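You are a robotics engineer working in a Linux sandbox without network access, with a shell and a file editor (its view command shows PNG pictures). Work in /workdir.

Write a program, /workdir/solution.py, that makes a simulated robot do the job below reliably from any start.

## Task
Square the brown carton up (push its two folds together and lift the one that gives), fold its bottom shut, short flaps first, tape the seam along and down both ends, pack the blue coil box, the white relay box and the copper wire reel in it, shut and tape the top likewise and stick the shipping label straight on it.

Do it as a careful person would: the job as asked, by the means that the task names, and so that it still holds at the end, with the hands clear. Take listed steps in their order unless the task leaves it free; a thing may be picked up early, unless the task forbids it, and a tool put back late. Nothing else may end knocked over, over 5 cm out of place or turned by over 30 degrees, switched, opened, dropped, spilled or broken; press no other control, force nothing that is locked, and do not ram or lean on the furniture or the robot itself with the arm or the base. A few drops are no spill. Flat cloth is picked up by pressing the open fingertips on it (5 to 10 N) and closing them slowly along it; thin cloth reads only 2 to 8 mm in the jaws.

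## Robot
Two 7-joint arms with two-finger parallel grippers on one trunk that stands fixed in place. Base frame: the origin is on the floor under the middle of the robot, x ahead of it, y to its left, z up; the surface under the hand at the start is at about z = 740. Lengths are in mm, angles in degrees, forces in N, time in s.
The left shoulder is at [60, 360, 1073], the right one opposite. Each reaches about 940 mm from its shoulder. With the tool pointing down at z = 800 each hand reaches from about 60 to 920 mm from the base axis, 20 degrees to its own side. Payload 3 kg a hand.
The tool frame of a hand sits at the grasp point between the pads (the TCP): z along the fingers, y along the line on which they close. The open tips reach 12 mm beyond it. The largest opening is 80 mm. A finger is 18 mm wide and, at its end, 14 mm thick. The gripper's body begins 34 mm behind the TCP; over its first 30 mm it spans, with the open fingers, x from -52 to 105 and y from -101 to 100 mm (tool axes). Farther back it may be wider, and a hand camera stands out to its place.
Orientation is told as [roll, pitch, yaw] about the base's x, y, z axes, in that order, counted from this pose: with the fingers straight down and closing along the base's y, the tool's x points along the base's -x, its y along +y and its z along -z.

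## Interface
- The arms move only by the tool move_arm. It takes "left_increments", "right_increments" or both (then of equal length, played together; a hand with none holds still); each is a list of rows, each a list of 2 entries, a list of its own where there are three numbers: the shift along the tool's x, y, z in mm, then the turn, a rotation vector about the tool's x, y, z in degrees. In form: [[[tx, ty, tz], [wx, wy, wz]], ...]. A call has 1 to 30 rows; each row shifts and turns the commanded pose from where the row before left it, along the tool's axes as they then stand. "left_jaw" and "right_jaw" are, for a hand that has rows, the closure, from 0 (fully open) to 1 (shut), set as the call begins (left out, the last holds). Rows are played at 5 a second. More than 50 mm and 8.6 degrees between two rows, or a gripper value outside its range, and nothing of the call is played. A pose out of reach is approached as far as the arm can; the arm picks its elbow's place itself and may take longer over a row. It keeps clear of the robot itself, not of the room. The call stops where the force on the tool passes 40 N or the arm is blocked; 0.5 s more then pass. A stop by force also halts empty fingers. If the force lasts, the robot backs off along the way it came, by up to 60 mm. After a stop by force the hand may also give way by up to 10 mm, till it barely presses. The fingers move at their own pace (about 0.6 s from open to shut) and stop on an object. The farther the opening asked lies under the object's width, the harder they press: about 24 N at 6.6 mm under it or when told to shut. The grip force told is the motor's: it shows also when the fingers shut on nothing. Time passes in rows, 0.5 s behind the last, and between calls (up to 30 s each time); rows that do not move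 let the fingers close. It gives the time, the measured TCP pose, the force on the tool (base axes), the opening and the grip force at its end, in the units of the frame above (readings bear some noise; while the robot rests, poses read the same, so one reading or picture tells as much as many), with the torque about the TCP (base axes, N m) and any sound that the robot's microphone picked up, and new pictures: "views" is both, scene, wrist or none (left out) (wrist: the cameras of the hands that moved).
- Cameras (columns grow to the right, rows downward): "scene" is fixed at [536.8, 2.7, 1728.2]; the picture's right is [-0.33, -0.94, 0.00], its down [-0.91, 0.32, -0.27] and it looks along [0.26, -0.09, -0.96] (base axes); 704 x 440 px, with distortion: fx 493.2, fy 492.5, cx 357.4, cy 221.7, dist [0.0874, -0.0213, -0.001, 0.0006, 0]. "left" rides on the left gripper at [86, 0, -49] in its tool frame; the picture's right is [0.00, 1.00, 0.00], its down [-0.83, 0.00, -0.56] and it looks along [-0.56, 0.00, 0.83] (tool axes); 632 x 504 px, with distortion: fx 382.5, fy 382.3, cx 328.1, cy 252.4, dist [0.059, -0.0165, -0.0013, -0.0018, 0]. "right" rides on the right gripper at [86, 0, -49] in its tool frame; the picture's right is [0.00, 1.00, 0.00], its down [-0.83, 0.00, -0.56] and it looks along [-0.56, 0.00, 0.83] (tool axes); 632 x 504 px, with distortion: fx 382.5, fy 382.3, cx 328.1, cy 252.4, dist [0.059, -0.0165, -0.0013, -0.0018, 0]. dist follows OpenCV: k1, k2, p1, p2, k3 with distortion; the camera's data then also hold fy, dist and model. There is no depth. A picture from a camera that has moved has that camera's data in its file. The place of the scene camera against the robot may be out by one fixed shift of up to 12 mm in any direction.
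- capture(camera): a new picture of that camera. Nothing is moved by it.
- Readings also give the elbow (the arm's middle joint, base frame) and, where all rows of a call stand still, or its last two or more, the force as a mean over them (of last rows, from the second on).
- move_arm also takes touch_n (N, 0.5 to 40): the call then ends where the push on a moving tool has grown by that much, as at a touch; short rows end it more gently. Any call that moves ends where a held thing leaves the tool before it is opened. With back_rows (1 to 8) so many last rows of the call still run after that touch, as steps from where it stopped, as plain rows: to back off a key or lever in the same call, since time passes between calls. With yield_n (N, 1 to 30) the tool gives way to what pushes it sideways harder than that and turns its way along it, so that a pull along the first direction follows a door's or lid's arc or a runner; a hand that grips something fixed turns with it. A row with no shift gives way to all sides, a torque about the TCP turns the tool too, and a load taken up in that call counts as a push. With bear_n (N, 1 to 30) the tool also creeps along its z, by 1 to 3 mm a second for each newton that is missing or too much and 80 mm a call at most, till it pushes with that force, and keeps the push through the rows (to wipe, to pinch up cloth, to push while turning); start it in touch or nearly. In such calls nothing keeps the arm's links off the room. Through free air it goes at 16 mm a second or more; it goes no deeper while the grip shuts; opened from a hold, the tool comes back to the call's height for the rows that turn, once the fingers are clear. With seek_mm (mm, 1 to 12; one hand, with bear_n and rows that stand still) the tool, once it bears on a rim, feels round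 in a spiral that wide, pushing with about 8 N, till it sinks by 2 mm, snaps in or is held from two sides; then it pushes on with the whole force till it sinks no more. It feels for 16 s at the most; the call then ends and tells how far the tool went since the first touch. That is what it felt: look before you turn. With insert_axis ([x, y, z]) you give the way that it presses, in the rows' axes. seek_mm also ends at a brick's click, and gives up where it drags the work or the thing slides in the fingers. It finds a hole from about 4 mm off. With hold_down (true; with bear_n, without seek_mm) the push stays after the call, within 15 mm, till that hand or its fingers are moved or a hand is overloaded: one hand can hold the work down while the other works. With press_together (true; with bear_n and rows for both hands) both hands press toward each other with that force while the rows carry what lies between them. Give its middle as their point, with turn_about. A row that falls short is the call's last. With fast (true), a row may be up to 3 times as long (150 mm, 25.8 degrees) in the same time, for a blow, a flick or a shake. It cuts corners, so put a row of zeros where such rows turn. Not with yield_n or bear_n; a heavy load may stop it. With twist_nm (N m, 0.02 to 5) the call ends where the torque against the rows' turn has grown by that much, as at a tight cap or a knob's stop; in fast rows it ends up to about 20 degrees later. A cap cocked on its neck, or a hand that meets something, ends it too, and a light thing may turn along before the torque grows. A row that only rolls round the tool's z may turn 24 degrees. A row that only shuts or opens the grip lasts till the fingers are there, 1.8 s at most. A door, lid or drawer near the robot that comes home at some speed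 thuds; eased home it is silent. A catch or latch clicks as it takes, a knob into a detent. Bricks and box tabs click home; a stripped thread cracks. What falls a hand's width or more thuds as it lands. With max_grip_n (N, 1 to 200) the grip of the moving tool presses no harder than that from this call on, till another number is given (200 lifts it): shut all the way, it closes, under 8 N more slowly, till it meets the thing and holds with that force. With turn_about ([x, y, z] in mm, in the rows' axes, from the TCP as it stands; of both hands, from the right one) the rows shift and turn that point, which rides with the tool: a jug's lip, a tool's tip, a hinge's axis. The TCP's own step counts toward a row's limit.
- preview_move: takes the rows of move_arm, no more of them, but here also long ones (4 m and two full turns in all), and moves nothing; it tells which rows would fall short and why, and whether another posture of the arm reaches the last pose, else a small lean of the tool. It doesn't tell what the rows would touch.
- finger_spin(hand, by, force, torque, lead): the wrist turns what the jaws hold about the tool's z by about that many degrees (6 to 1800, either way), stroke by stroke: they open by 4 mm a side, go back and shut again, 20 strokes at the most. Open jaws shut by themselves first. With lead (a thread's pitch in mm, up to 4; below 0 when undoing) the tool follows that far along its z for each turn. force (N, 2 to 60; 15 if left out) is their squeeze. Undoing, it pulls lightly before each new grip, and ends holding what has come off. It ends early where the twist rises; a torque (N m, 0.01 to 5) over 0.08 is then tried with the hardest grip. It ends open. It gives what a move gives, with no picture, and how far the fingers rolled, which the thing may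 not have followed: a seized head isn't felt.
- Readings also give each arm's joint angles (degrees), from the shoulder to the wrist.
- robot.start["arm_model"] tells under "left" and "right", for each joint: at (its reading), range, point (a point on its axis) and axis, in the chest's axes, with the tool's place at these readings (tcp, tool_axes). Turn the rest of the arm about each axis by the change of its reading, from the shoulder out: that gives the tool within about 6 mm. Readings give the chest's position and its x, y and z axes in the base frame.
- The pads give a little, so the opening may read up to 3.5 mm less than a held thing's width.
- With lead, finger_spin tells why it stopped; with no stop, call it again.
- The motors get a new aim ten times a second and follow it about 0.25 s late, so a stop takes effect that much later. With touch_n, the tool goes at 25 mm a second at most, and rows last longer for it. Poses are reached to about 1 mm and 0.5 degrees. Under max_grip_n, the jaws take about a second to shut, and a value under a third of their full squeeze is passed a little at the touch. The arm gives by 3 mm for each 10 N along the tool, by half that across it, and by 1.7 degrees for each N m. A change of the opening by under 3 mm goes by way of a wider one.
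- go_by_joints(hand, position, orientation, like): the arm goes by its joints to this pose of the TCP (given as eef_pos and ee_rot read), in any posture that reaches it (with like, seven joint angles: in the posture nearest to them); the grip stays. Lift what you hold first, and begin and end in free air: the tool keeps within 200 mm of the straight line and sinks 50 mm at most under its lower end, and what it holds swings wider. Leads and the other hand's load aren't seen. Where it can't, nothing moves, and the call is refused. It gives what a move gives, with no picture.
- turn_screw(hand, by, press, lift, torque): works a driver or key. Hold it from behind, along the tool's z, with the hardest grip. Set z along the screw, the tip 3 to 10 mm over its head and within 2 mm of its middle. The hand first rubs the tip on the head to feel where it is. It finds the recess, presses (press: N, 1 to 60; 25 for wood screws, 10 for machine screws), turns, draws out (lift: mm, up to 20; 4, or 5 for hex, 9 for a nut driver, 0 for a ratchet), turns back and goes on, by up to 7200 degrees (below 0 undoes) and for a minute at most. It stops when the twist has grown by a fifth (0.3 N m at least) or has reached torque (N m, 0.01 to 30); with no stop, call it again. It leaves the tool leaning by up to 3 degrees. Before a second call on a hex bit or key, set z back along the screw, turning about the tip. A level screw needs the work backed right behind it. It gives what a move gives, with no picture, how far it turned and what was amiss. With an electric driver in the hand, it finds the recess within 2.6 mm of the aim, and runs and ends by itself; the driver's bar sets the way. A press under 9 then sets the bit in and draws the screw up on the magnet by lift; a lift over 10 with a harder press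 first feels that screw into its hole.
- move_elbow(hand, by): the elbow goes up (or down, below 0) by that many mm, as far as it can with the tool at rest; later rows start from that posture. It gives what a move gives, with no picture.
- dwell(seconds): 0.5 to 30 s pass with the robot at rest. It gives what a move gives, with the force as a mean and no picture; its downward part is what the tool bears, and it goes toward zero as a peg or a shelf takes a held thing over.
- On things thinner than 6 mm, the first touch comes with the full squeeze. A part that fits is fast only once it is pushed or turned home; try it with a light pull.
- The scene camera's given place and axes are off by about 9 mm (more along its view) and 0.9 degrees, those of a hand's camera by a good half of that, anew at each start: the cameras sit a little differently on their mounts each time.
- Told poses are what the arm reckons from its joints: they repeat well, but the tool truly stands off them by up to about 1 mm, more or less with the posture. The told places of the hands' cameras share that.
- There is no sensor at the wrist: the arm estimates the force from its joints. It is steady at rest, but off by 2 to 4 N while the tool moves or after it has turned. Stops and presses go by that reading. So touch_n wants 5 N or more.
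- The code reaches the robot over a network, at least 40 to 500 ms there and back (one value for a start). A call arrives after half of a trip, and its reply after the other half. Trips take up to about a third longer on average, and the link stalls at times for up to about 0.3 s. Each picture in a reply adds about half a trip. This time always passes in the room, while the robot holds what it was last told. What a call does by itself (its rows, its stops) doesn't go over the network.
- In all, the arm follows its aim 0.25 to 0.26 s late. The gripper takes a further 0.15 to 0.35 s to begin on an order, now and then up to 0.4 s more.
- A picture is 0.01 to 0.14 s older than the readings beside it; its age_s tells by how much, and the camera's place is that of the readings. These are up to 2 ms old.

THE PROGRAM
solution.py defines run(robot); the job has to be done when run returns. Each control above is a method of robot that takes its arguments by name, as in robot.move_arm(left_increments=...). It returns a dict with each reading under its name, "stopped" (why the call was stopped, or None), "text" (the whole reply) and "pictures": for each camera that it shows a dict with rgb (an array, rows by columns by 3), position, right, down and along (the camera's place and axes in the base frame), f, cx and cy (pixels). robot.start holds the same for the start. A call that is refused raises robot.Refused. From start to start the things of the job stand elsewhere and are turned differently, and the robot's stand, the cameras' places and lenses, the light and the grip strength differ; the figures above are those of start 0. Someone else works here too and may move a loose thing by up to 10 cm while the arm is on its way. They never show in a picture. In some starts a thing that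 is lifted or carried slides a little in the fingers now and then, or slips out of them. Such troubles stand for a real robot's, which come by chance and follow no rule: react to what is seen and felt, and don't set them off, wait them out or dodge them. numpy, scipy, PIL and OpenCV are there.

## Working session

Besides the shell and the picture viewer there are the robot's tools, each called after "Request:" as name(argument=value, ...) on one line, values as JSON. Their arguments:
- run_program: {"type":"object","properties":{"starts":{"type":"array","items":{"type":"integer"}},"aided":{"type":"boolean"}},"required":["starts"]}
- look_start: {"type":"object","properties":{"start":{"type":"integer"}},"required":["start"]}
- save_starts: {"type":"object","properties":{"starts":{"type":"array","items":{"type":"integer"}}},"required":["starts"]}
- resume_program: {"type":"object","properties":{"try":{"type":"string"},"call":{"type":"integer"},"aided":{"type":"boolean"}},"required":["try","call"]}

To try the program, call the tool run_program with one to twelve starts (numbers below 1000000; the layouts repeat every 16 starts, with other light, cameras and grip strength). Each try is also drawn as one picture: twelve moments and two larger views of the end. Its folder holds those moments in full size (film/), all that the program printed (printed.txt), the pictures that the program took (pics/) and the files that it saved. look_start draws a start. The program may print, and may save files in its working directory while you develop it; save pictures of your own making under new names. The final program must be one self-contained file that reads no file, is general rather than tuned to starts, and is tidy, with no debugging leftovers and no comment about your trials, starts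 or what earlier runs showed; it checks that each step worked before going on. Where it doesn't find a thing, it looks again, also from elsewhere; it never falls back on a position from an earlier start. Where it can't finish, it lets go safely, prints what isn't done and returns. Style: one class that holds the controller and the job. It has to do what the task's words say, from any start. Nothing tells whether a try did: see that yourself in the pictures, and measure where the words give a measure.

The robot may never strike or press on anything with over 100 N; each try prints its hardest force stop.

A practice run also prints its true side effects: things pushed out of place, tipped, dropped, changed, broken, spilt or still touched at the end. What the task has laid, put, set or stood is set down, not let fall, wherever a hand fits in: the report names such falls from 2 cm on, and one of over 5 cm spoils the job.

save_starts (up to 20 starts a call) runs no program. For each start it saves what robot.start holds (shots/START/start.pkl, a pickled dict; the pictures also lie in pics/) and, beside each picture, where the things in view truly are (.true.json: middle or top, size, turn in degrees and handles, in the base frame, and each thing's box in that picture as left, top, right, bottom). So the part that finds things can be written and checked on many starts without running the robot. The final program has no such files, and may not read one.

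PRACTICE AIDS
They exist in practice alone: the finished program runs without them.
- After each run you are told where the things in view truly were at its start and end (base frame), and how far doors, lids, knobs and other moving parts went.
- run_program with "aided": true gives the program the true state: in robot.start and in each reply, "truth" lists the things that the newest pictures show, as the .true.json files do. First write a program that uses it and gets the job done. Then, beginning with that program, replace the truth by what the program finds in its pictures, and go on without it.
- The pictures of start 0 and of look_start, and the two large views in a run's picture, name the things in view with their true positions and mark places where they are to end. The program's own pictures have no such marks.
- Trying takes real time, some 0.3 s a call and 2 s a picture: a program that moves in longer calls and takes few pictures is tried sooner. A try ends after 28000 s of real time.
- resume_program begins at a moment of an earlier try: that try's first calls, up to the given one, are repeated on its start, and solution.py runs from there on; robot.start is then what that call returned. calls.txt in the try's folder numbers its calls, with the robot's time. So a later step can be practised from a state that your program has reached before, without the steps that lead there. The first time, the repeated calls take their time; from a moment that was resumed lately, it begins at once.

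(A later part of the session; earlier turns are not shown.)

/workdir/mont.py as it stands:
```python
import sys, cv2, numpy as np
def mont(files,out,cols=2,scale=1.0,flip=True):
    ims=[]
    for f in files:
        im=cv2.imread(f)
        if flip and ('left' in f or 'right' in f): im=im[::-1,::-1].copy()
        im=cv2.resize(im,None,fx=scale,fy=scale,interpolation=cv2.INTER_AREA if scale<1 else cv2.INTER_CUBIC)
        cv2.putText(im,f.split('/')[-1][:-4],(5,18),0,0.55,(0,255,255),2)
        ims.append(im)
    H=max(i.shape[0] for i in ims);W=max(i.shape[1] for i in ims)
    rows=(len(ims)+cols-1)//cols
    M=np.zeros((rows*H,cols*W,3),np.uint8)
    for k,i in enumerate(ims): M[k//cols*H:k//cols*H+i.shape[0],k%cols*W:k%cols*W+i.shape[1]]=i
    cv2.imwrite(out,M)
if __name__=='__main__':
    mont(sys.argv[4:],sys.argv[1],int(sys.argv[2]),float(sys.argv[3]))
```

View /workdir/pics/a.png

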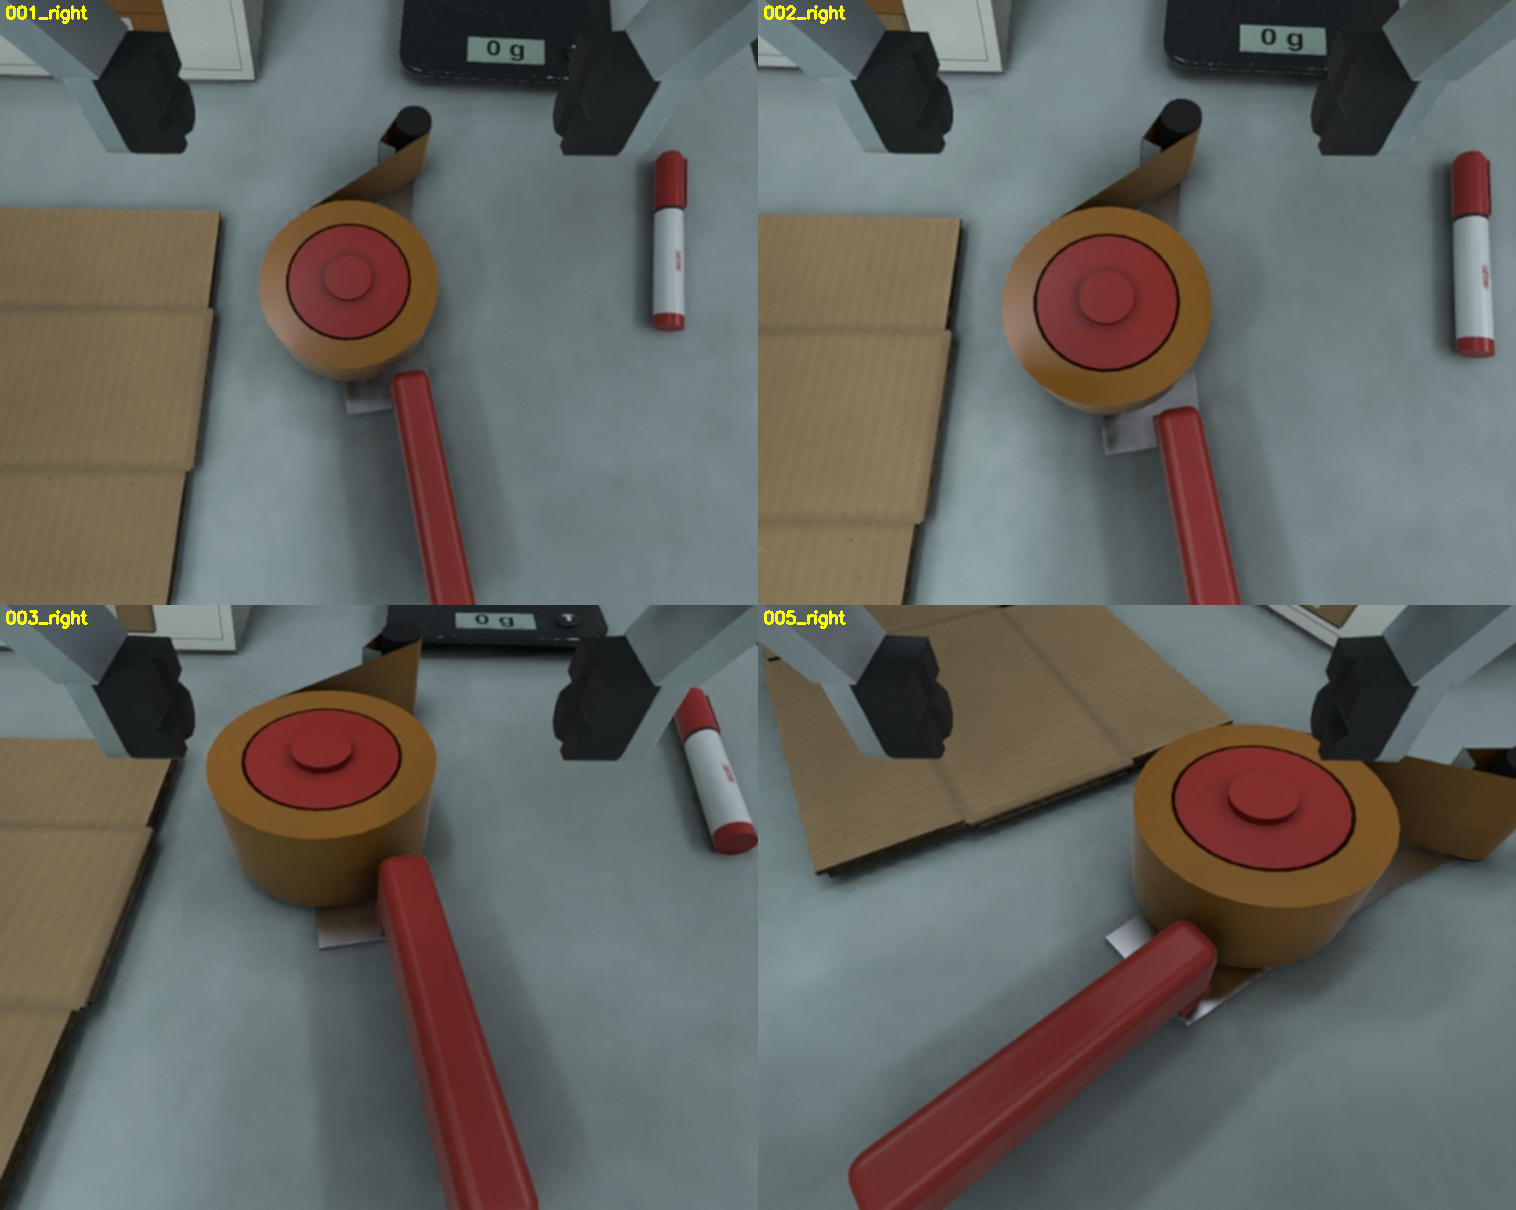

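View /workdir/pics/b.png

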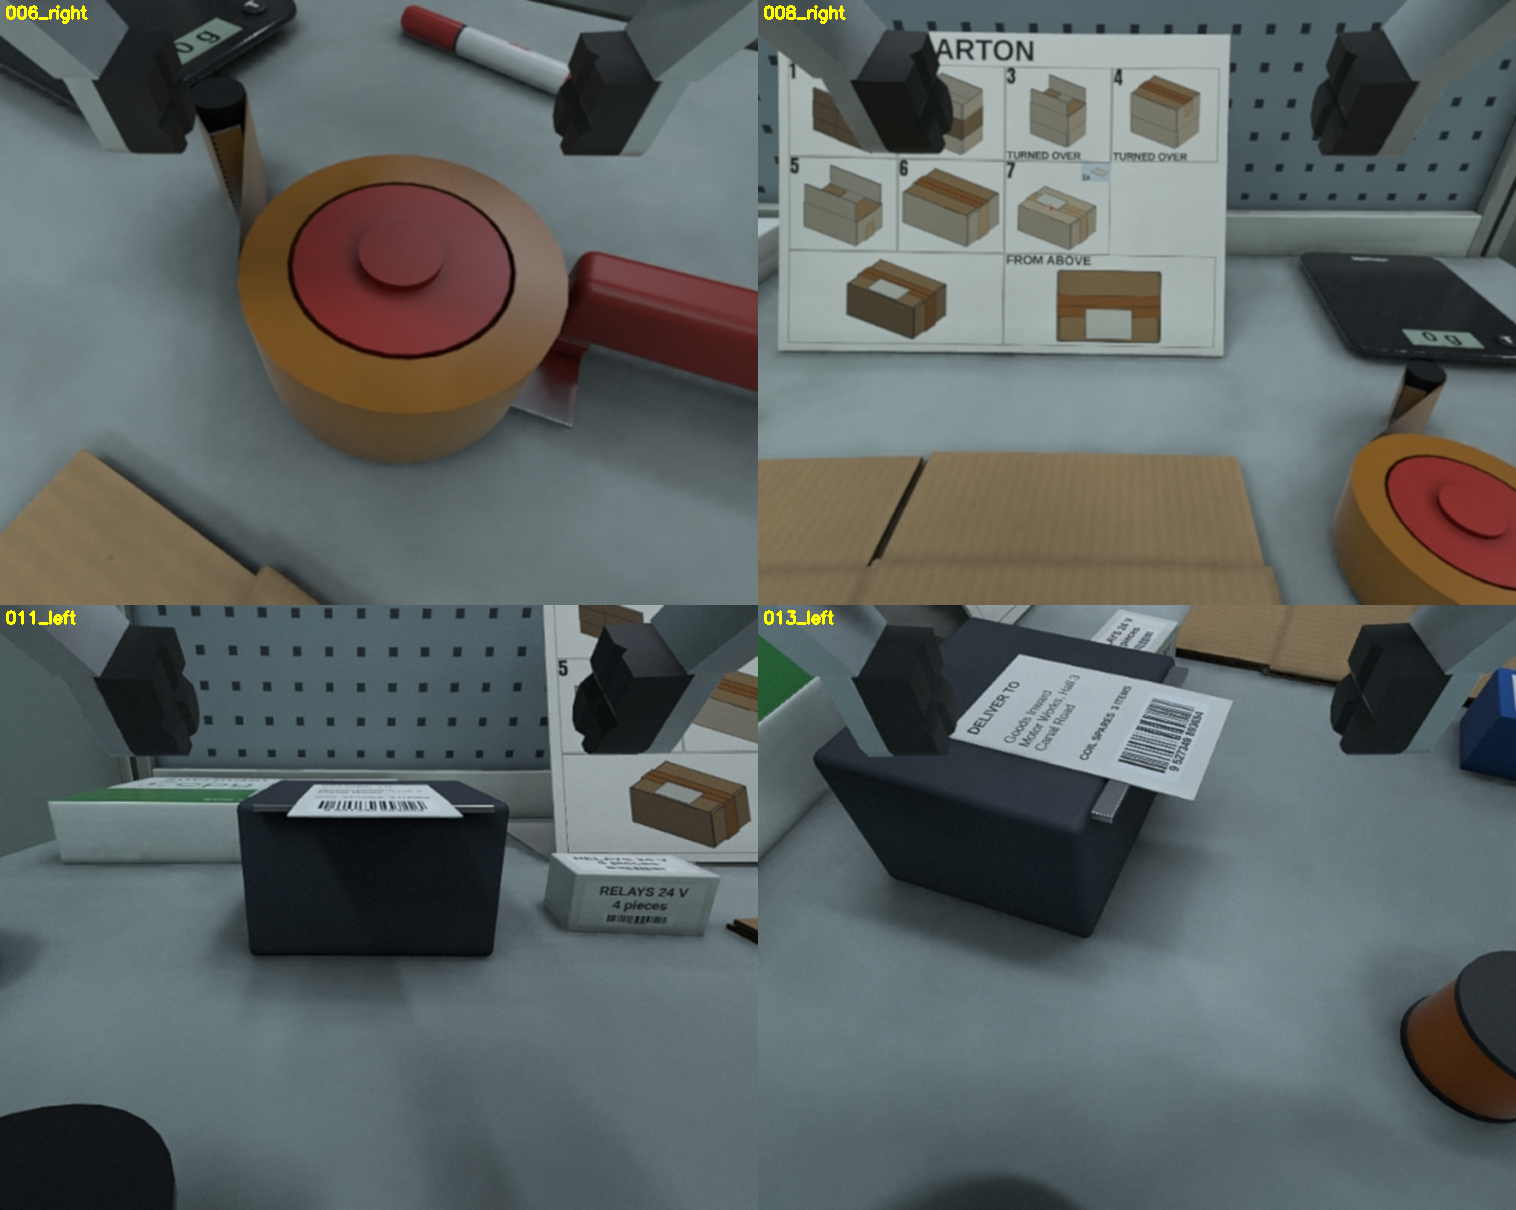

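```bash
cd /workdir; cat > dev.py <<'E'
import numpy as np, time, os, pickle
from scipy.spatial.transform import Rotation as Rot
np.set_printoptions(precision=1,suppress=True,linewidth=200)
R0=np.diag([-1.,1.,-1.])
X,Y,Z=np.eye(3)
def V(*a): return np.array(a,float)
def unit(v): v=np.array(v,float); return v/np.linalg.norm(v)
def rot(rpy): return Rot.from_euler('xyz',rpy,degrees=True).as_matrix()@R0
def turn(ax,deg): return Rot.from_rotvec(unit(ax)*np.radians(deg)).as_matrix()
def frame(z,x):
    z=unit(z); x=unit(np.array(x,float)-z*(np.array(x,float)@z)); return np.array([x,np.cross(z,x),z]).T
def look(cam, target, up=(0,0,1)):
    al=unit(np.array(target,float)-cam)
    u=np.array(up,float); d=unit(-(u-al*(u@al))); r=np.cross(d,al)
    C=np.array([[0,1,0],[-.8262,0,-.5633],[-.5633,0,.8262]]).T
    R=Rot.from_matrix(np.array([r,d,al]).T@np.linalg.inv(C)).as_matrix()
    return np.array(cam)-R@np.array([86,0,-49.]),R
class J:
    def __init__(s,robot):
        s.r=robot; s.last=robot.start; s.truth={}; s.cmd={h:s.pose(h) for h in('left','right')}; s.note(s.last)
    def pose(s,h): return np.array(s.last[h+'_eef_pos']),rot(s.last[h+'_ee_rot'])
    def F(s,h): return np.array(s.last[h+'_wrist_force'])
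    def note(s,r):
        for t in r.get('truth') or []: s.truth[t['name']]=t
    def rows(s,start,path,step,deg,counts=None):
        p0,Ra=start; rows=[]; ns=[]
        for k,(p,R) in enumerate(path):
            p=np.array(p,float); rv=Rot.from_matrix(Ra.T@R).as_rotvec()
            n=int(max(np.linalg.norm(p-p0)/step,np.degrees(np.linalg.norm(rv))/deg)+1-1e-6) or 1
            if counts: n=counts[k]
            ns.append(n); Rc=Ra
            for i in range(n):
                rows.append([[float(v) for v in Rc.T@(p-p0)/n],[float(v) for v in np.degrees(rv)/n]])
                Rc=Rc@Rot.from_rotvec(rv/n).as_matrix()
            p0,Ra=p,R
        return rows,ns
    def move(s,left=None,right=None,step=40,deg=8,views=None,base='meas',hold=0,tag='',**k):
        paths={h:([p] if isinstance(p,tuple) else p) for h,p in(('left',left),('right',right)) if p is not None}
        st={h:(s.pose(h) if base=='meas' else s.cmd[h]) for h in paths}
        rs={h:s.rows(st[h],paths[h],step,deg) for h in paths}
        if len(paths)==2 and len(paths['left'])==len(paths['right']):
            c=[max(a,b) for a,b in zip(rs['left'][1],rs['right'][1])]
            rs={h:s.rows(st[h],paths[h],step,deg,c) for h in paths}
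        n=max(len(r[0]) for r in rs.values())+hold
        rs={h:r[0]+[[[0,0,0],[0,0,0]]]*(n-len(r[0])) for h,r in rs.items()}
        t=time.time()
        for i in range(0,n,30):
            kw=dict(k)
            if views and i+30>=n: kw['views']=views
            s.last=s.r.move_arm(**{h+'_increments':r[i:i+30] for h,r in rs.items()},**kw); s.note(s.last)
            if s.last['stopped']: break
        for h in paths:
            s.cmd[h]=(np.array(paths[h][-1][0],float),paths[h][-1][1])
            p,R=s.pose(h)
            print('%.1f'%s.last['time_s'],tag,h[0],'at',p,'err',p-s.cmd[h][0],'%.1f'%np.degrees(Rot.from_matrix(R.T@s.cmd[h][1]).magnitude()),'F',s.F(h),'w',s.last[h+'_gripper_width'],s.last['stopped'] or '',s.extra())
        return s.last
    def extra(s):
        return {k:v for k,v in s.last.items() if not any(k.endswith(e) for e in('eef_pos','ee_rot','wrist_force','wrist_torque','gripper_width','gripper_force','joint angles','elbow','time_s','chest position','chest axes','stopped','text','truth','pictures','z of'))} or ''
    def snap(s,c='scene'):
        r=s.r.capture(camera=c); s.note(r); return r
    def angles(s):
        o=[]
        for t in s.last.get('truth') or []:
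            n=t['name'].replace('brown carton','').strip()
            if 'now' in t: o.append(''.join(w[0] for w in n.split())+'=%d'%t['now'])
            elif n=='': o.append('C%s y%d t%d'%(t['centre'],t['yaw'],t['tilt']))
        print('   ',' '.join(sorted(o)))
E
cat > solution.py <<'E'
import sys; sys.path.insert(0,'/workdir')
from dev import *
def run(robot):
    j=J(robot)
    D=rot([0,0,0])
    j.move(left=([560,200,1000],D),right=([560,-300,1000],D),left_jaw=1)
    for i in range(2): j.move(left=j.pose('left'))
    j.move(right=look([520,-150,930],[540,200,1040]),views='wrist')
    j.move(left=([560,200,1000],rot([0,0,-90])))
    j.snap('right')
    j.move(left=([560,200,1000],rot([0,0,90])),left_jaw=0)
    j.snap('right')
    j.move(left=([560,200,1000],rot([-90,0,0])))
    j.snap('right')
    j.move(left=([620,340,900],D),right=([560,-300,1000],D),left_jaw=1)
    j.move(left=([620,340,775],D))
    j.move(left=([620,340,740],D),touch_n=8,step=3)
    print(j.last['text'])
    for i in range(3): j.move(left=j.pose('left'),hold=2)
    for i in range(3): j.move(left=(j.pose('left')[0]-V(0,0,1),j.pose('left')[1]),hold=2)
    j.move(right=([560,-320,1000],D)); print(j.F('left'),j.pose('left')[0])
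    j.move(left=j.pose('left'),hold=2)
    j.move(left=(j.pose('left')[0]+V(0,0,50),j.pose('left')[1]),hold=2)
E
```

```text
(no output)
```

Request:
run_program(starts=[0])

```text
start 0: the program ran to its end; ended at 47 s after 25 calls; force stops 1, the hardest at 40 N; side effects: none; picture: runs/003_start0/film.png
truly, at the start (base frame, mm): brown carton middle [740.0, -120.0, 742.0], turned -90.0 degrees; blue coil box middle [613.0, 32.0, 758.0], turned -2.0 degrees; brown carton inside top [695.0, -120.0, 818.0], turned -90.0 degrees; white relay box middle [879.0, 40.0, 757.0], turned -95.0 degrees; copper wire reel middle [665.0, 240.0, 760.0], turned -168.0 degrees; shipping label middle [843.0, 185.0, 815.0], turned -90.0 degrees; brown carton back bottom flap middle [651.0, -270.0, 751.0], turned to 0.0 degrees (shut 90.0, open 0.0); brown carton back wall middle [740.0, -270.0, 751.0], turned to 178.0 degrees (shut 90.0, open 0.0); brown carton front bottom flap middle [651.0, -120.0, 742.0], turned to 0.0 degrees (shut 90.0, open 0.0); brown carton back top flap middle [829.0, -270.0, 751.0], turned to 0.0 degrees (shut 90.0, open 0.0); brown carton left bottom flap middle [655.0, -85.0, 748.0], turned to 0.0 degrees (shut 90.0, open 0.0); red tape gun middle [764.0, -491.0, 769.0], turned 10.0 degrees; brown carton left wall middle [740.0, -85.0, 748.0], turned to 2.0 degrees (shut 90.0, open 0.0); brown carton front top flap middle [829.0, -120.0, 742.0], turned to 0.0 degrees (shut 90.0, open 0.0); brown carton left top flap middle [825.0, -85.0, 748.0], turned to 0.0 degrees (shut 90.0, open 0.0)
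truly, at the end (base frame, mm): brown carton middle [740.0, -120.0, 742.0], turned -90.0 degrees; blue coil box middle [613.0, 32.0, 758.0], turned -2.0 degrees; brown carton inside top [695.0, -120.0, 818.0], turned -90.0 degrees; white relay box middle [879.0, 40.0, 757.0], turned -95.0 degrees; copper wire reel middle [665.0, 240.0, 760.0], turned -168.0 degrees; shipping label middle [843.0, 185.0, 815.0], turned -90.0 degrees; brown carton back bottom flap middle [651.0, -270.0, 751.0], turned to 0.0 degrees (shut 90.0, open 0.0); brown carton back wall middle [740.0, -270.0, 751.0], turned to 178.0 degrees (shut 90.0, open 0.0); brown carton front bottom flap middle [651.0, -120.0, 742.0], turned to 0.0 degrees (shut 90.0, open 0.0); brown carton left bottom flap middle [655.0, -85.0, 748.0], turned to 0.0 degrees (shut 90.0, open 0.0); red tape gun middle [764.0, -491.0, 769.0], turned 10.0 degrees; brown carton back top flap middle [829.0, -270.0, 751.0], turned to 0.0 degrees (shut 90.0, open 0.0); brown carton left wall middle [740.0, -85.0, 748.0], turned to 2.0 degrees (shut 90.0, open 0.0); label feeder middle [876.0, 185.0, 777.0], turned -90.0 degrees; brown carton front top flap middle [829.0, -120.0, 742.0], turned to 0.0 degrees (shut 90.0, open 0.0); masking tape middle [790.0, 405.0, 752.0], turned -90.0 degrees
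truly, parts that move: brown carton back bottom flap turns from 90 (shut) to 0 (open) degrees: 0 at the start, 0 to 0 on the way, 0 at the end; brown carton back wall turns from 90 (shut) to 0 (open) degrees: 178 at the start, 178 to 178 on the way, 178 at the end; brown carton front bottom flap turns from 90 (shut) to 0 (open) degrees: 0 at the start, 0 to 0 on the way, 0 at the end; brown carton back top flap turns from 90 (shut) to 0 (open) degrees: 0 at the start, 0 to 0 on the way, 0 at the end; brown carton left bottom flap turns from 90 (shut) to 0 (open) degrees: 0 at the start, 0 to 0 on the way, 0 at the end; brown carton left wall turns from 90 (shut) to 0 (open) degrees: 2 at the start, 2 to 2 on the way, 2 at the end; brown carton front top flap turns from 90 (shut) to 0 (open) degrees: 0 at the start, 0 to 0 on the way, 0 at the end; brown carton left top flap turns from 90 (shut) to 0 (open) degrees: 0 at the start, 0 to 0 on the way, 0 at the end
.4, 108.0, 128.1, -88.3, 103.4, -208.5]
left_elbow: [286.0, 594.9, 1052.0]
left hand out of reach, approached as far as the arm can: row 2 (row 2: joint 2, 7 at its end (1 is at the shoulder); short by 4.0 mm and 1.0 degrees)
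right_eef_pos: [532.8, -97.2, 931.2]
right_ee_rot: [146.6, 54.4, 69.3]
right_wrist_force: [2.1, 2.8, -1.6]
right_wrist_torque: [0.28, -0.2, 0.25]
right_gripper_width: 80.1
right_gripper_force: 0.1
right_joint angles: [-9.4, 48.8, 15.4, 110.9, 81.8, 112.6, 4.3]
right_elbow: [350.1, -386.0, 1221.0]
left joints allow a turn about the tool's z of: [0.0, -320.0]
chest position: [-0.1, -0.1, 1073.0]
chest axes: [[1.0, 0.0, 0.0], [0.0, 1.0, 0.0], [0.0, 0.0, 1.0]]
stops so far: 1, the hardest at 40 N
31.9  l at [551.6 197.2 989.1] err [-0.1  0.   0. ] 0.0 F [ 1.2 -0.3  0.9] w 0.0  {'left_mean force': [1.35, -0.28, 0.81], 'right_mean force': [2.02, 2.93, -1.42], 'stops so far': '1, the hardest at 40 N'}
33.3  l at [551.6 197.2 989.1] err [0. 0. 0.] 0.0 F [ 1.6 -0.8  0.8] w 0.0  {'left_mean force': [1.43, -0.51, 0.74], 'right_mean force': [1.88, 2.83, -1.31], 'stops so far': '1, the hardest at 40 N'}
34.8  l at [551.6 197.2 989.1] err [0. 0. 0.] 0.0 F [ 1.2 -0.5  0.9] w 0.0  {'left_mean force': [1.46, -0.47, 0.79], 'right_mean force': [1.82, 2.91, -1.52], 'stops so far': '1, the hardest at 40 N'}
36.2  l at [551.6 197.2 988.1] err [0. 0. 0.] 0.0 F [1.7 0.4 1.4] w 0.0  {'left_mean force': [1.69, 0.22, 1.43], 'right_mean force': [2.17, 2.94, -1.44], 'stops so far': '1, the hardest at 40 N'}
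37.7  l at [551.8 197.1 987. ] err [ 0.2 -0.1 -0.1] 0.0 F [1.1 0.3 0.7] w 0.0  {'left_mean force': [1.16, 0.41, 0.92], 'right_mean force': [2.06, 2.51, -1.51], 'stops so far': '1, the hardest at 40 N'}
39.2  l at [551.8 197.3 985.8] err [ 0.   0.2 -0.2] 0.0 F [0.6 0.8 0.7] w 0.0  {'left_mean force': [0.62, 0.88, 0.62], 'right_mean force': [2.21, 2.2, -1.66], 'stops so far': '1, the hardest at 40 N'}
43.2  r at [ 560.2 -320.2  999.2] err [ 0.2 -0.2 -0.8] 0.3 F [ 0.3 -0.6  0.7] w 80.1  {'stops so far': '1, the hardest at 40 N'}
[0.5 0.  0.9] [552.  197.4 985.7]
44.7  l at [551.9 197.4 985.9] err [-0.1  0.   0.2] 0.1 F [0.6 0.2 0.6] w 0.0  {'left_mean force': [0.7, 0.15, 0.66], 'right_mean force': [-0.54, -1.24, 0.31], 'stops so far': '1, the hardest at 40 N'}
46.4  l at [ 551.4  196.9 1036.1] err [-0.5 -0.5  0.2] 0.0 F [1.3 0.1 0.3] w 0.0  {'left_mean force': [0.87, 0.36, 0.53], 'right_mean force': [0.49, -1.48, -0.54], 'stops so far': '1, the hardest at 40 N'}
```

```bash
cd /workdir; head -12 runs/003_start0/printed.txt | cut -c1-500; P=runs/003_start0/pics; ls $P | tr '\n' ' '; python3 mont.py pics/a.png 2 1.0 $(ls $P/*right.png | tail -4)
```

```text
1.8  l at [ 559.8  200.5 1000.1] err [-0.2  0.5  0.1] 0.2 F [-0.4  1.7  1.6] w 0.0  
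1.8  r at [ 559.7 -300.3  999.9] err [-0.3 -0.3 -0.1] 0.1 F [-0.2 -2.   2.5] w 80.1  
2.9  l at [ 559.7  200.5 1000.1] err [-0.1  0.   0. ] 0.0 F [-0.4  1.7  1.4] w 0.0  {'left_mean force': [-0.46, 1.79, 1.56], 'right_mean force': [-0.03, -2.02, 2.69]}
4.0  l at [ 559.7  200.5 1000.1] err [0. 0. 0.] 0.0 F [-0.1  1.8  1.4] w 0.0  {'left_mean force': [-0.24, 1.84, 1.42], 'right_mean force': [0.02, -1.99, 3.12]}
8.6  r at [531.2 -84.1 927.8] err [  5.6 -31.8  12.6] 20.4 F [ 0.9  0.  -1.4] w 80.1 stopped in row 19 (right hand): the force on the tool passed its limit at 40 N (the readings are from after the stop); the commanded pose is now the measured one {'the right wrist leant on something, up to 35 N': '', 'stops so far': '1, the hardest at 40 N', 'stopped in row 19 (right hand)': 'the force on the tool passed its limit at 40 N (the readings are from after the stop); the commanded pose is now the meas
12.0  l at [ 560.3  199.3 1000.1] err [ 0.3 -0.7  0.1] 0.4 F [ 1.2  1.7 -0.1] w 0.0  {'the right wrist leant on something, up to 5 N': '', 'stops so far': '1, the hardest at 40 N'}
20.0  l at [ 559.8  199.8 1000.1] err [-0.2 -0.2  0.1] 0.4 F [1.4 2.2 0.1] w 79.5  {'stops so far': '1, the hardest at 40 N'}
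22.1  l at [ 559.6  198.6 1000. ] err [-0.4 -1.4  0. ] 111.6 F [0.8 1.4 1. ] w 79.5  {'left hand out of reach, approached as far as the arm can': 'row 2 (row 2: joint 2, 7 at its end (1 is at the shoulder); short by 1.0 mm and 8.0 degrees)', 'stops so far': '1, the hardest at 40 N'}
24.3  l at [ 559.5  198.7 1000.2] err [ -60.5 -141.3  100.2] 85.9 F [1.  0.8 0.3] w 0.0  {'left hand out of reach, approached as far as the arm can': 'row 1 (row 1: joint 2, 7 at its end (1 is at the shoulder); short by 11.0 mm and 5.0 degrees)', 'stops so far': '1, the hardest at 40 N'}
24.3  r at [532.7 -97.2 931.3] err [-27.3 202.8 -68.7] 125.4 F [ 0.3  2.6 -0.5] w 80.1  {'left hand out of reach, approached as far as the arm can': 'row 1 (row 1: joint 2, 7 at its end (1 is at the shoulder); short by 11.0 mm and 5.0 degrees)', 'stops so far': '1, the hardest at 40 N'}
25.3  l at [558.6 198.4 998.7] err [ -61.4 -141.6  223.7] 85.9 F [ 2.1  0.5 -0.1] w 0.0  {'left hand out of reach, approached as far as the arm can': 'row 1 (row 1: joint 2, 7 at its end (1 is at the shoulder); short by 24.0 mm and 8.0 degrees)', 'stops so far': '1, the hardest at 40 N'}
30.4  l at [551.7 197.2 989.1] err [ -68.3 -142.8  249.1] 85.0 F [ 1.2 -0.1  1.3] w 0.0  {'left hand out of reach, approached as far as the arm can': 'row 2 (row 2: joint 2, 7 at its end (1 is at the shoulder); short by 4.0 mm and 1.0 degrees)', 'stops so far': '1, the hardest at 40 N'}
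000_left.json 000_left.png 000_right.json 000_right.png 000_scene.json 000_scene.png 004_right.json 004_right.png 007_right.json 007_right.png 010_right.json 010_right.png 012_right.json 012_right.png 
```

View /workdir/pics/a.png

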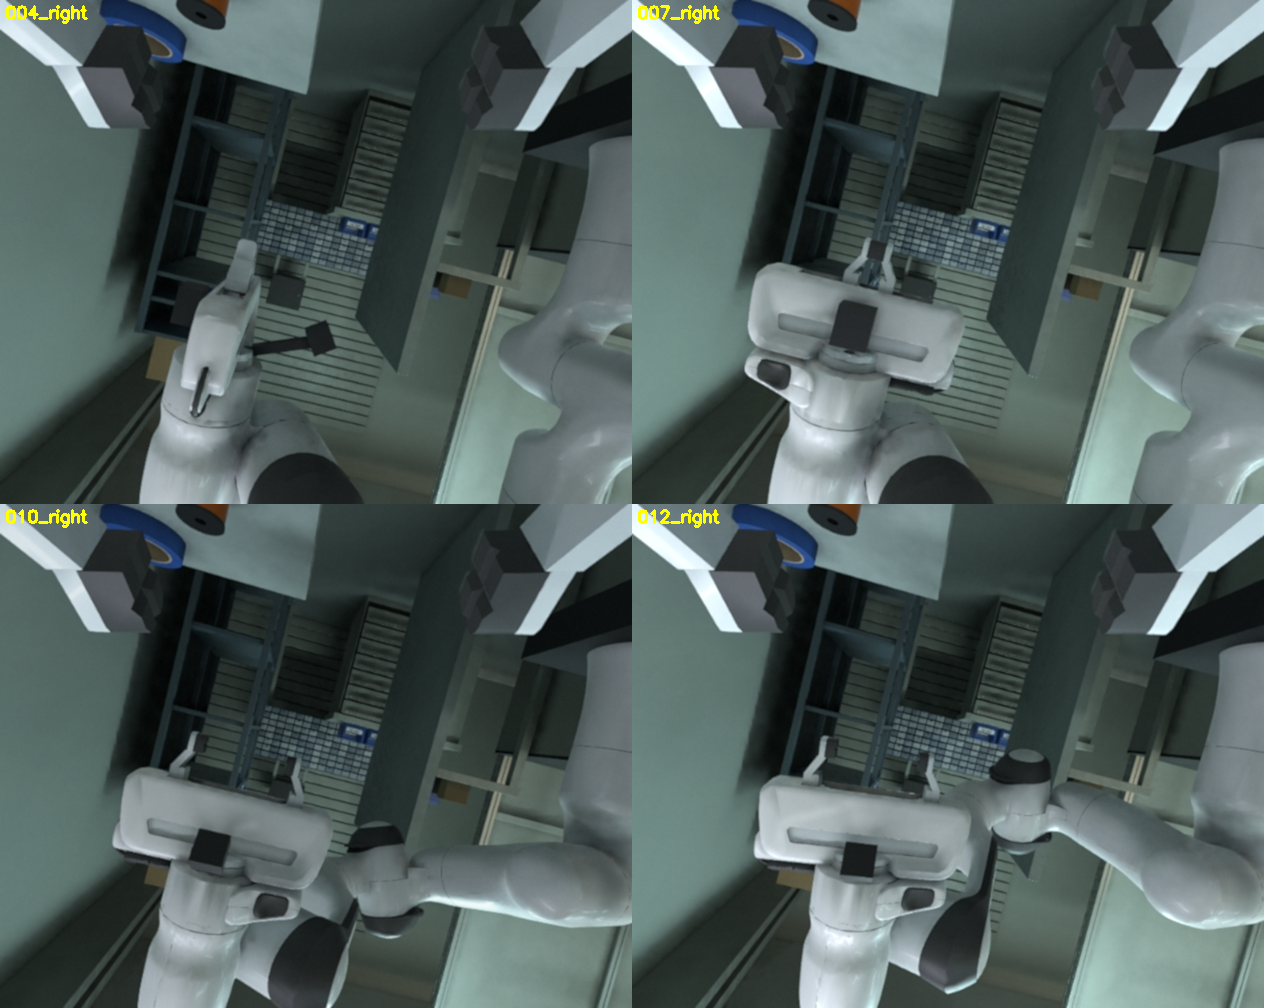

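```bash
cd /workdir; cat > kin.py <<'E'
import numpy as np, pickle
from scipy.spatial.transform import Rotation as Rot
def rodr(a,t):
    K=np.array([[0,-a[2],a[1]],[a[2],0,-a[0]],[-a[1],a[0],0]])
    return np.eye(3)+np.sin(t)*K+(1-np.cos(t))*K@K
def logR(R):
    v=np.array([R[2,1]-R[1,2],R[0,2]-R[2,0],R[1,0]-R[0,1]])/2; s=np.linalg.norm(v); c=(np.trace(R)-1)/2
    if s<1e-6: return v if c>0 else Rot.from_matrix(R).as_rotvec()
    return v/s*np.arctan2(s,c)
class Arm:
    def __init__(s,m,chest=(0,0,1073.)):
        s.at=np.array(m['at']); s.rng=np.array(m['range']); s.pt=np.array(m['point'])+chest
        s.ax=np.array(m['axis']); s.ax/=np.linalg.norm(s.ax,axis=1)[:,None]
        s.tcp=np.array(m['tcp'])+chest; s.R=Rot.from_matrix(np.array(m['tool_axes']).T).as_matrix()
    def fk(s,q):
        R=np.eye(3); t=np.zeros(3); P=[];A=[]
        for i in range(7):
            P.append(R@s.pt[i]+t); A.append(R@s.ax[i])
            r=rodr(s.ax[i],np.radians(q[i]-s.at[i]))
            t=t+R@(s.pt[i]-r@s.pt[i]); R=R@r
        return R@s.tcp+t,R@s.R,np.array(P),np.array(A)
    def ik(s,p,R,q,rest=None,it=60,gain=0.1):
        q=np.array(q,float)
        for k in range(it):
            pc,Rc,P,A=s.fk(q)
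            e=np.r_[(p-pc)/300,logR(R@Rc.T)]
            Jm=np.vstack([np.cross(A,pc-P).T/300,A.T])
            Ji=Jm.T@np.linalg.inv(Jm@Jm.T+1e-3*np.eye(6))
            dq=Ji@e
            if rest is not None and k<it-8:
                mid=s.rng.mean(1); half=(s.rng[:,1]-s.rng[:,0])/2; u=(q-mid)/half
                g=np.radians(rest-q)*np.array([.2,.2,1,.2,.3,.2,.05])-2*u**9
                dq+=(np.eye(7)-Ji@Jm)@g*gain*3
            elif np.linalg.norm(e)<1e-3: break
            m=np.abs(dq).max()
            if m>.3: dq*=.3/m
            q=np.clip(q+np.degrees(dq),s.rng[:,0],s.rng[:,1])
        pc,Rc,P,A=s.fk(q)
        return q,np.linalg.norm(p-pc),np.degrees(np.linalg.norm(logR(R@Rc.T)))
_m=pickle.load(open('/workdir/shots/0/start.pkl','rb'))['arm_model']
ARM={h:Arm(_m[h]) for h in _m}
REST=np.array([10,20,0,100,0,60,0.])
def solve(h,p,R,q=None,show=True):
    a=ARM[h]; best=None
    seeds=[q] if q is not None else [REST+np.array([0,0,0,0,q5,0,q7]) for q7 in(-150,-60,0,80) for q5 in (-60,0,60)]
    for s0 in seeds:
        q1,e,d=a.ik(np.array(p,float),R,s0,REST)
        c=e+d*3+0.002*np.abs(q1-REST)[:6].sum()
        if best is None or c<best[0]: best=(c,q1,e,d)
    _,q1,e,d=best
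    P=a.fk(q1)[2]
    if show: print(h[0],np.round(p),'q',np.round(q1),'err %.1f %.1f'%(e,d),'elbow',P[3].round(),'wrist',P[5].round())
    return q1,e,d
E
python3 - <<'E'
from kin import *; from dev import *
print(ARM['right'].fk([-7.5, 52.0, -4.1, 50.3, 0.3, 93.8, -10.6])[0])
print(ARM['right'].fk([-9.4, 48.8, 15.4, 110.9, 81.8, 112.6, 4.3])[::2])
for p in ([644,56,752],[740,0,752],[740,-100,752],[809,-180,752]):
  for t in (0,30,50):
    solve('left',p,frame(turn(X,-t)@-Z,Y))
    solve('left',p,frame(turn(X,-t)@-Z,-Y))
E
```

```text
[ 768.1 -489.5  979. ]
(array([532.6, -96.7, 931.8]), array([[  60. , -360. , 1073. ],
       [  60. , -360. , 1073. ],
       [ 294.6, -398.9, 1281.2],
       [ 349.9, -385.8, 1221.3],
       [ 565.4, -317. ,  900.3],
       [ 565.4, -317. ,  900.3],
       [ 560.2, -179.6,  883.2]]))
l [644  56 752] q [ 24.  47.   3.  99.  -4.  34. -60.] err 0.0 0.0 elbow [ 319.  238. 1230.] wrist [568. 100. 959.]
l [644  56 752] q [ 46.  49. -19.  98.  25.  37. 102.] err 0.0 0.0 elbow [ 282.  172. 1221.] wrist [558.  75. 959.]
l [644  56 752] q [  10.   47.   16.  104.   42.   25. -108.] err 0.0 0.0 elbow [ 336.  286. 1231.] wrist [560. 136. 945.]
l [644  56 752] q [ 17.  46.   9. 103.  50.  28.  68.] err 0.0 0.0 elbow [ 329.  266. 1233.] wrist [562. 131. 948.]
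l [644  56 752] q [   8.   49.   14.  102.   73.   39. -137.] err 0.0 0.0 elbow [ 346.  300. 1220.] wrist [584. 173. 934.]
l [644  56 752] q [  9.  49.  12. 101.  74.  40.  43.] err 0.0 0.0 elbow [ 344.  296. 1220.] wrist [584. 173. 934.]
l [740   0 752] q [ 27.  67.   2.  59.  -3.  54. -61.] err 0.1 0.0 elbow [ 348.  213. 1120.] wrist [663.  43. 959.]
l [740   0 752] q [ 39.  69. -18.  59.  21.  55. 110.] err 0.1 0.0 elbow [ 328.  179. 1114.] wrist [657.  30. 959.]
l [740   0 752] q [ 15.  63.  13.  73.  28.  37. -92.] err 0.0 0.0 elbow [ 362.  259. 1145.] wrist [652. 101. 933.]
l [740   0 752] q [21. 62.  5. 73. 38. 39. 84.] err 0.0 0.0 elbow [ 355.  241. 1147.] wrist [652.  96. 936.]
l [740   0 752] q [  10.   65.   17.   73.   55.   42. -117.] err 0.0 0.0 elbow [ 371.  282. 1134.] wrist [662. 133. 916.]
l [740   0 752] q [12. 65. 14. 73. 57. 43. 62.] err 0.0 0.0 elbow [ 369.  276. 1135.] wrist [662. 132. 916.]
l [ 740 -100  752] q [ 34.  83.   0.  30.  -0.  67. -56.] err 21.1 0.5 elbow [ 328.  179. 1032.] wrist [649. -38. 962.]
l [ 740 -100  752] q [ 38.  80. -10.  36.  10.  65. 119.] err 23.4 2.6 elbow [ 326.  172. 1049.] wrist [644. -41. 962.]
l [ 740 -100  752] q [ 25.  74.  11.  52.  24.  42. -80.] err 0.1 0.0 elbow [ 350.  210. 1082.] wrist [653.  17. 924.]
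l [ 740 -100  752] q [29. 74.  2. 52. 35. 44. 96.] err 0.2 0.0 elbow [ 343.  197. 1082.] wrist [652.  12. 926.]
l [ 740 -100  752] q [  19.   74.   17.   57.   49.   40. -105.] err 0.1 0.0 elbow [ 360.  231. 1082.] wrist [655.  44. 903.]
l [ 740 -100  752] q [21. 74. 14. 56. 53. 41. 74.] err 0.1 0.0 elbow [ 358.  226. 1083.] wrist [656.  43. 904.]
l [ 809 -180  752] q [ 36.  84.   0.  27.  -0.  62. -54.] err 101.1 7.1 elbow [ 322.  171. 1024.] wrist [637. -56. 963.]
l [ 809 -180  752] q [ 36.  82.  -2.  30.   2.  65. 119.] err 113.1 7.1 elbow [ 323.  170. 1035.] wrist [637. -57. 971.]
l [ 809 -180  752] q [ 25.  87.  22.  30.   4.  49. -68.] err 75.7 2.9 elbow [ 336.  196. 1014.] wrist [662.  -5. 926.]
l [ 809 -180  752] q [ 25.  88.  24.  28.   2.  49. 112.] err 73.5 3.2 elbow [ 335.  196. 1009.] wrist [662.  -4. 923.]
l [ 809 -180  752] q [ 20.  95.  43.  25.   6.  45. -84.] err 63.0 3.0 elbow [331. 199. 987.] wrist [663.  13. 892.]
l [ 809 -180  752] q [24. 94. 33. 22. 15. 48. 95.] err 65.3 3.9 elbow [326. 195. 981.] wrist [662.   9. 897.]
```

```bash
cd /workdir; python3 - <<'E'
s=open('dev.py').read()
s=s.replace("base='meas'","base='cmd'")
s=s.replace("""s.last['stopped'] or '',s.extra())
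""","""(s.last['stopped'] or '')[:110],s.extra())
            if s.last['stopped'] or any('out of reach' in k and h in k for k in s.last) or any(q in k for q in('bear_n','yield_n','press_together')): s.cmd[h]=s.pose(h)
""")
s=s.replace("""{k:v for k,v in s.last.items() if not any(k.endswith(e) for e in(""","""{k[:60]:str(v)[:100] for k,v in s.last.items() if not k.startswith('stop') and not any(k.endswith(e) for e in('mean force',""")
s+='''
    def grip(s,rows=4,**k):
        z=[[[0,0,0],[0,0,0]]]*rows
        kw={h+'_increments':z for h in('left','right') if h+'_jaw' in k}
        s.last=s.r.move_arm(**kw,**k); s.note(s.last)
        print('%.1f'%s.last['time_s'],'grip',k,s.last['left_gripper_width'],s.last['right_gripper_width'],s.F('left'),s.F('right'),s.extra())
    def wait(s,t):
        s.last=s.r.dwell(seconds=t); s.note(s.last)
    def joints(s,h,p,R,like=None):
        rpy=Rot.from_matrix(R@R0).as_euler('xyz',degrees=True)
        k={} if like is None else {'like':[float(v) for v in like]}
        s.last=s.r.go_by_joints(hand=h,position=[float(v) for v in p],orientation=[float(v) for v in rpy],**k); s.note(s.last)
        s.cmd[h]=s.pose(h)
        print('%.1f'%s.last['time_s'],'joints',h[0],s.pose(h)[0],s.last[h+'_joint angles'],s.last['stopped'] or '',s.extra())
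    def q(s):
        print('    q',s.last['left_joint angles'],s.last['right_joint angles'])
def tip(p,R,off=(0,0,12)): return (np.array(p,float)-R@np.array(off,float),R)
'''
open('dev.py','w').write(s)
E
cat > solution.py <<'E'
import sys; sys.path.insert(0,'/workdir')
from dev import *
def run(robot):
    j=J(robot)
    c=j.truth['brown carton']; O=V(*c['centre'][:2],740); a=np.radians(c['yaw']+90)
    u=V(np.cos(a),np.sin(a),0); w=np.cross(Z,u)
    def RL(t): return frame(turn(u,-t)@-Z,w)
    def RR(t): return frame(turn(u,t)@-Z,-w)
    L=O+w*110; C=O-w*260
    j.move(left=[tip(L+w*15+Z*120,RL(20),(-9,0,12)),tip(L+w*10+Z*7.5,RL(20),(-9,0,12))],right=[tip(C-w*15+Z*120,RR(5),(-9,0,12)),tip(C-w*10+Z*3,RR(5),(-9,0,12))],left_jaw=.3,right_jaw=.3,views='both')
    j.q(); j.angles()
    j.move(left=tip(L+w*0+Z*7.5,RL(20),(-9,0,12)),step=3,hold=2)
    j.move(right=tip(C+w*15+Z*3,RR(5),(-9,0,12)),step=3,touch_n=8,views='scene'); j.angles()
    p0=j.cmd['right'][0]
    def arc(t): t=np.radians(t); t0=np.radians(2); return p0+w*150*(np.cos(t0)-np.cos(t))+Z*150*(np.sin(t)-np.sin(t0))
    last=2
    for t in (6,12,20,35,50,70):
        j.move(right=[(arc(x),RR(5)) for x in np.linspace(last,t,4)[1:]],step=8,hold=2,views='scene' if t in(20,70) else None); print('   ',t,j.F('left')); j.angles(); last=t
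    j.move(left=tip(L+Z*12,RL(40),(-9,0,12)))
    for t in (90,):
        j.move(right=[(arc(x),RR(5)) for x in np.linspace(last,t,4)[1:]],step=8,hold=2,views='scene'); print('   ',t,j.F('left')); j.angles(); last=t
    for t in (80,60,40,20):
        j.move(right=[(arc(x),RR(5)) for x in np.linspace(last,t,4)[1:]],step=8,hold=2); print('   ',t,j.F('left')); j.angles(); last=t
    j.wait(5); j.angles()
E
cat > last.sh <<'E'
#!/bin/bash
d=$(ls -d /workdir/runs/*/ | tail -1); echo $d; cut -c1-${1:-260} $d/printed.txt
E
chmod +x last.sh
```

```text
(no output)
```

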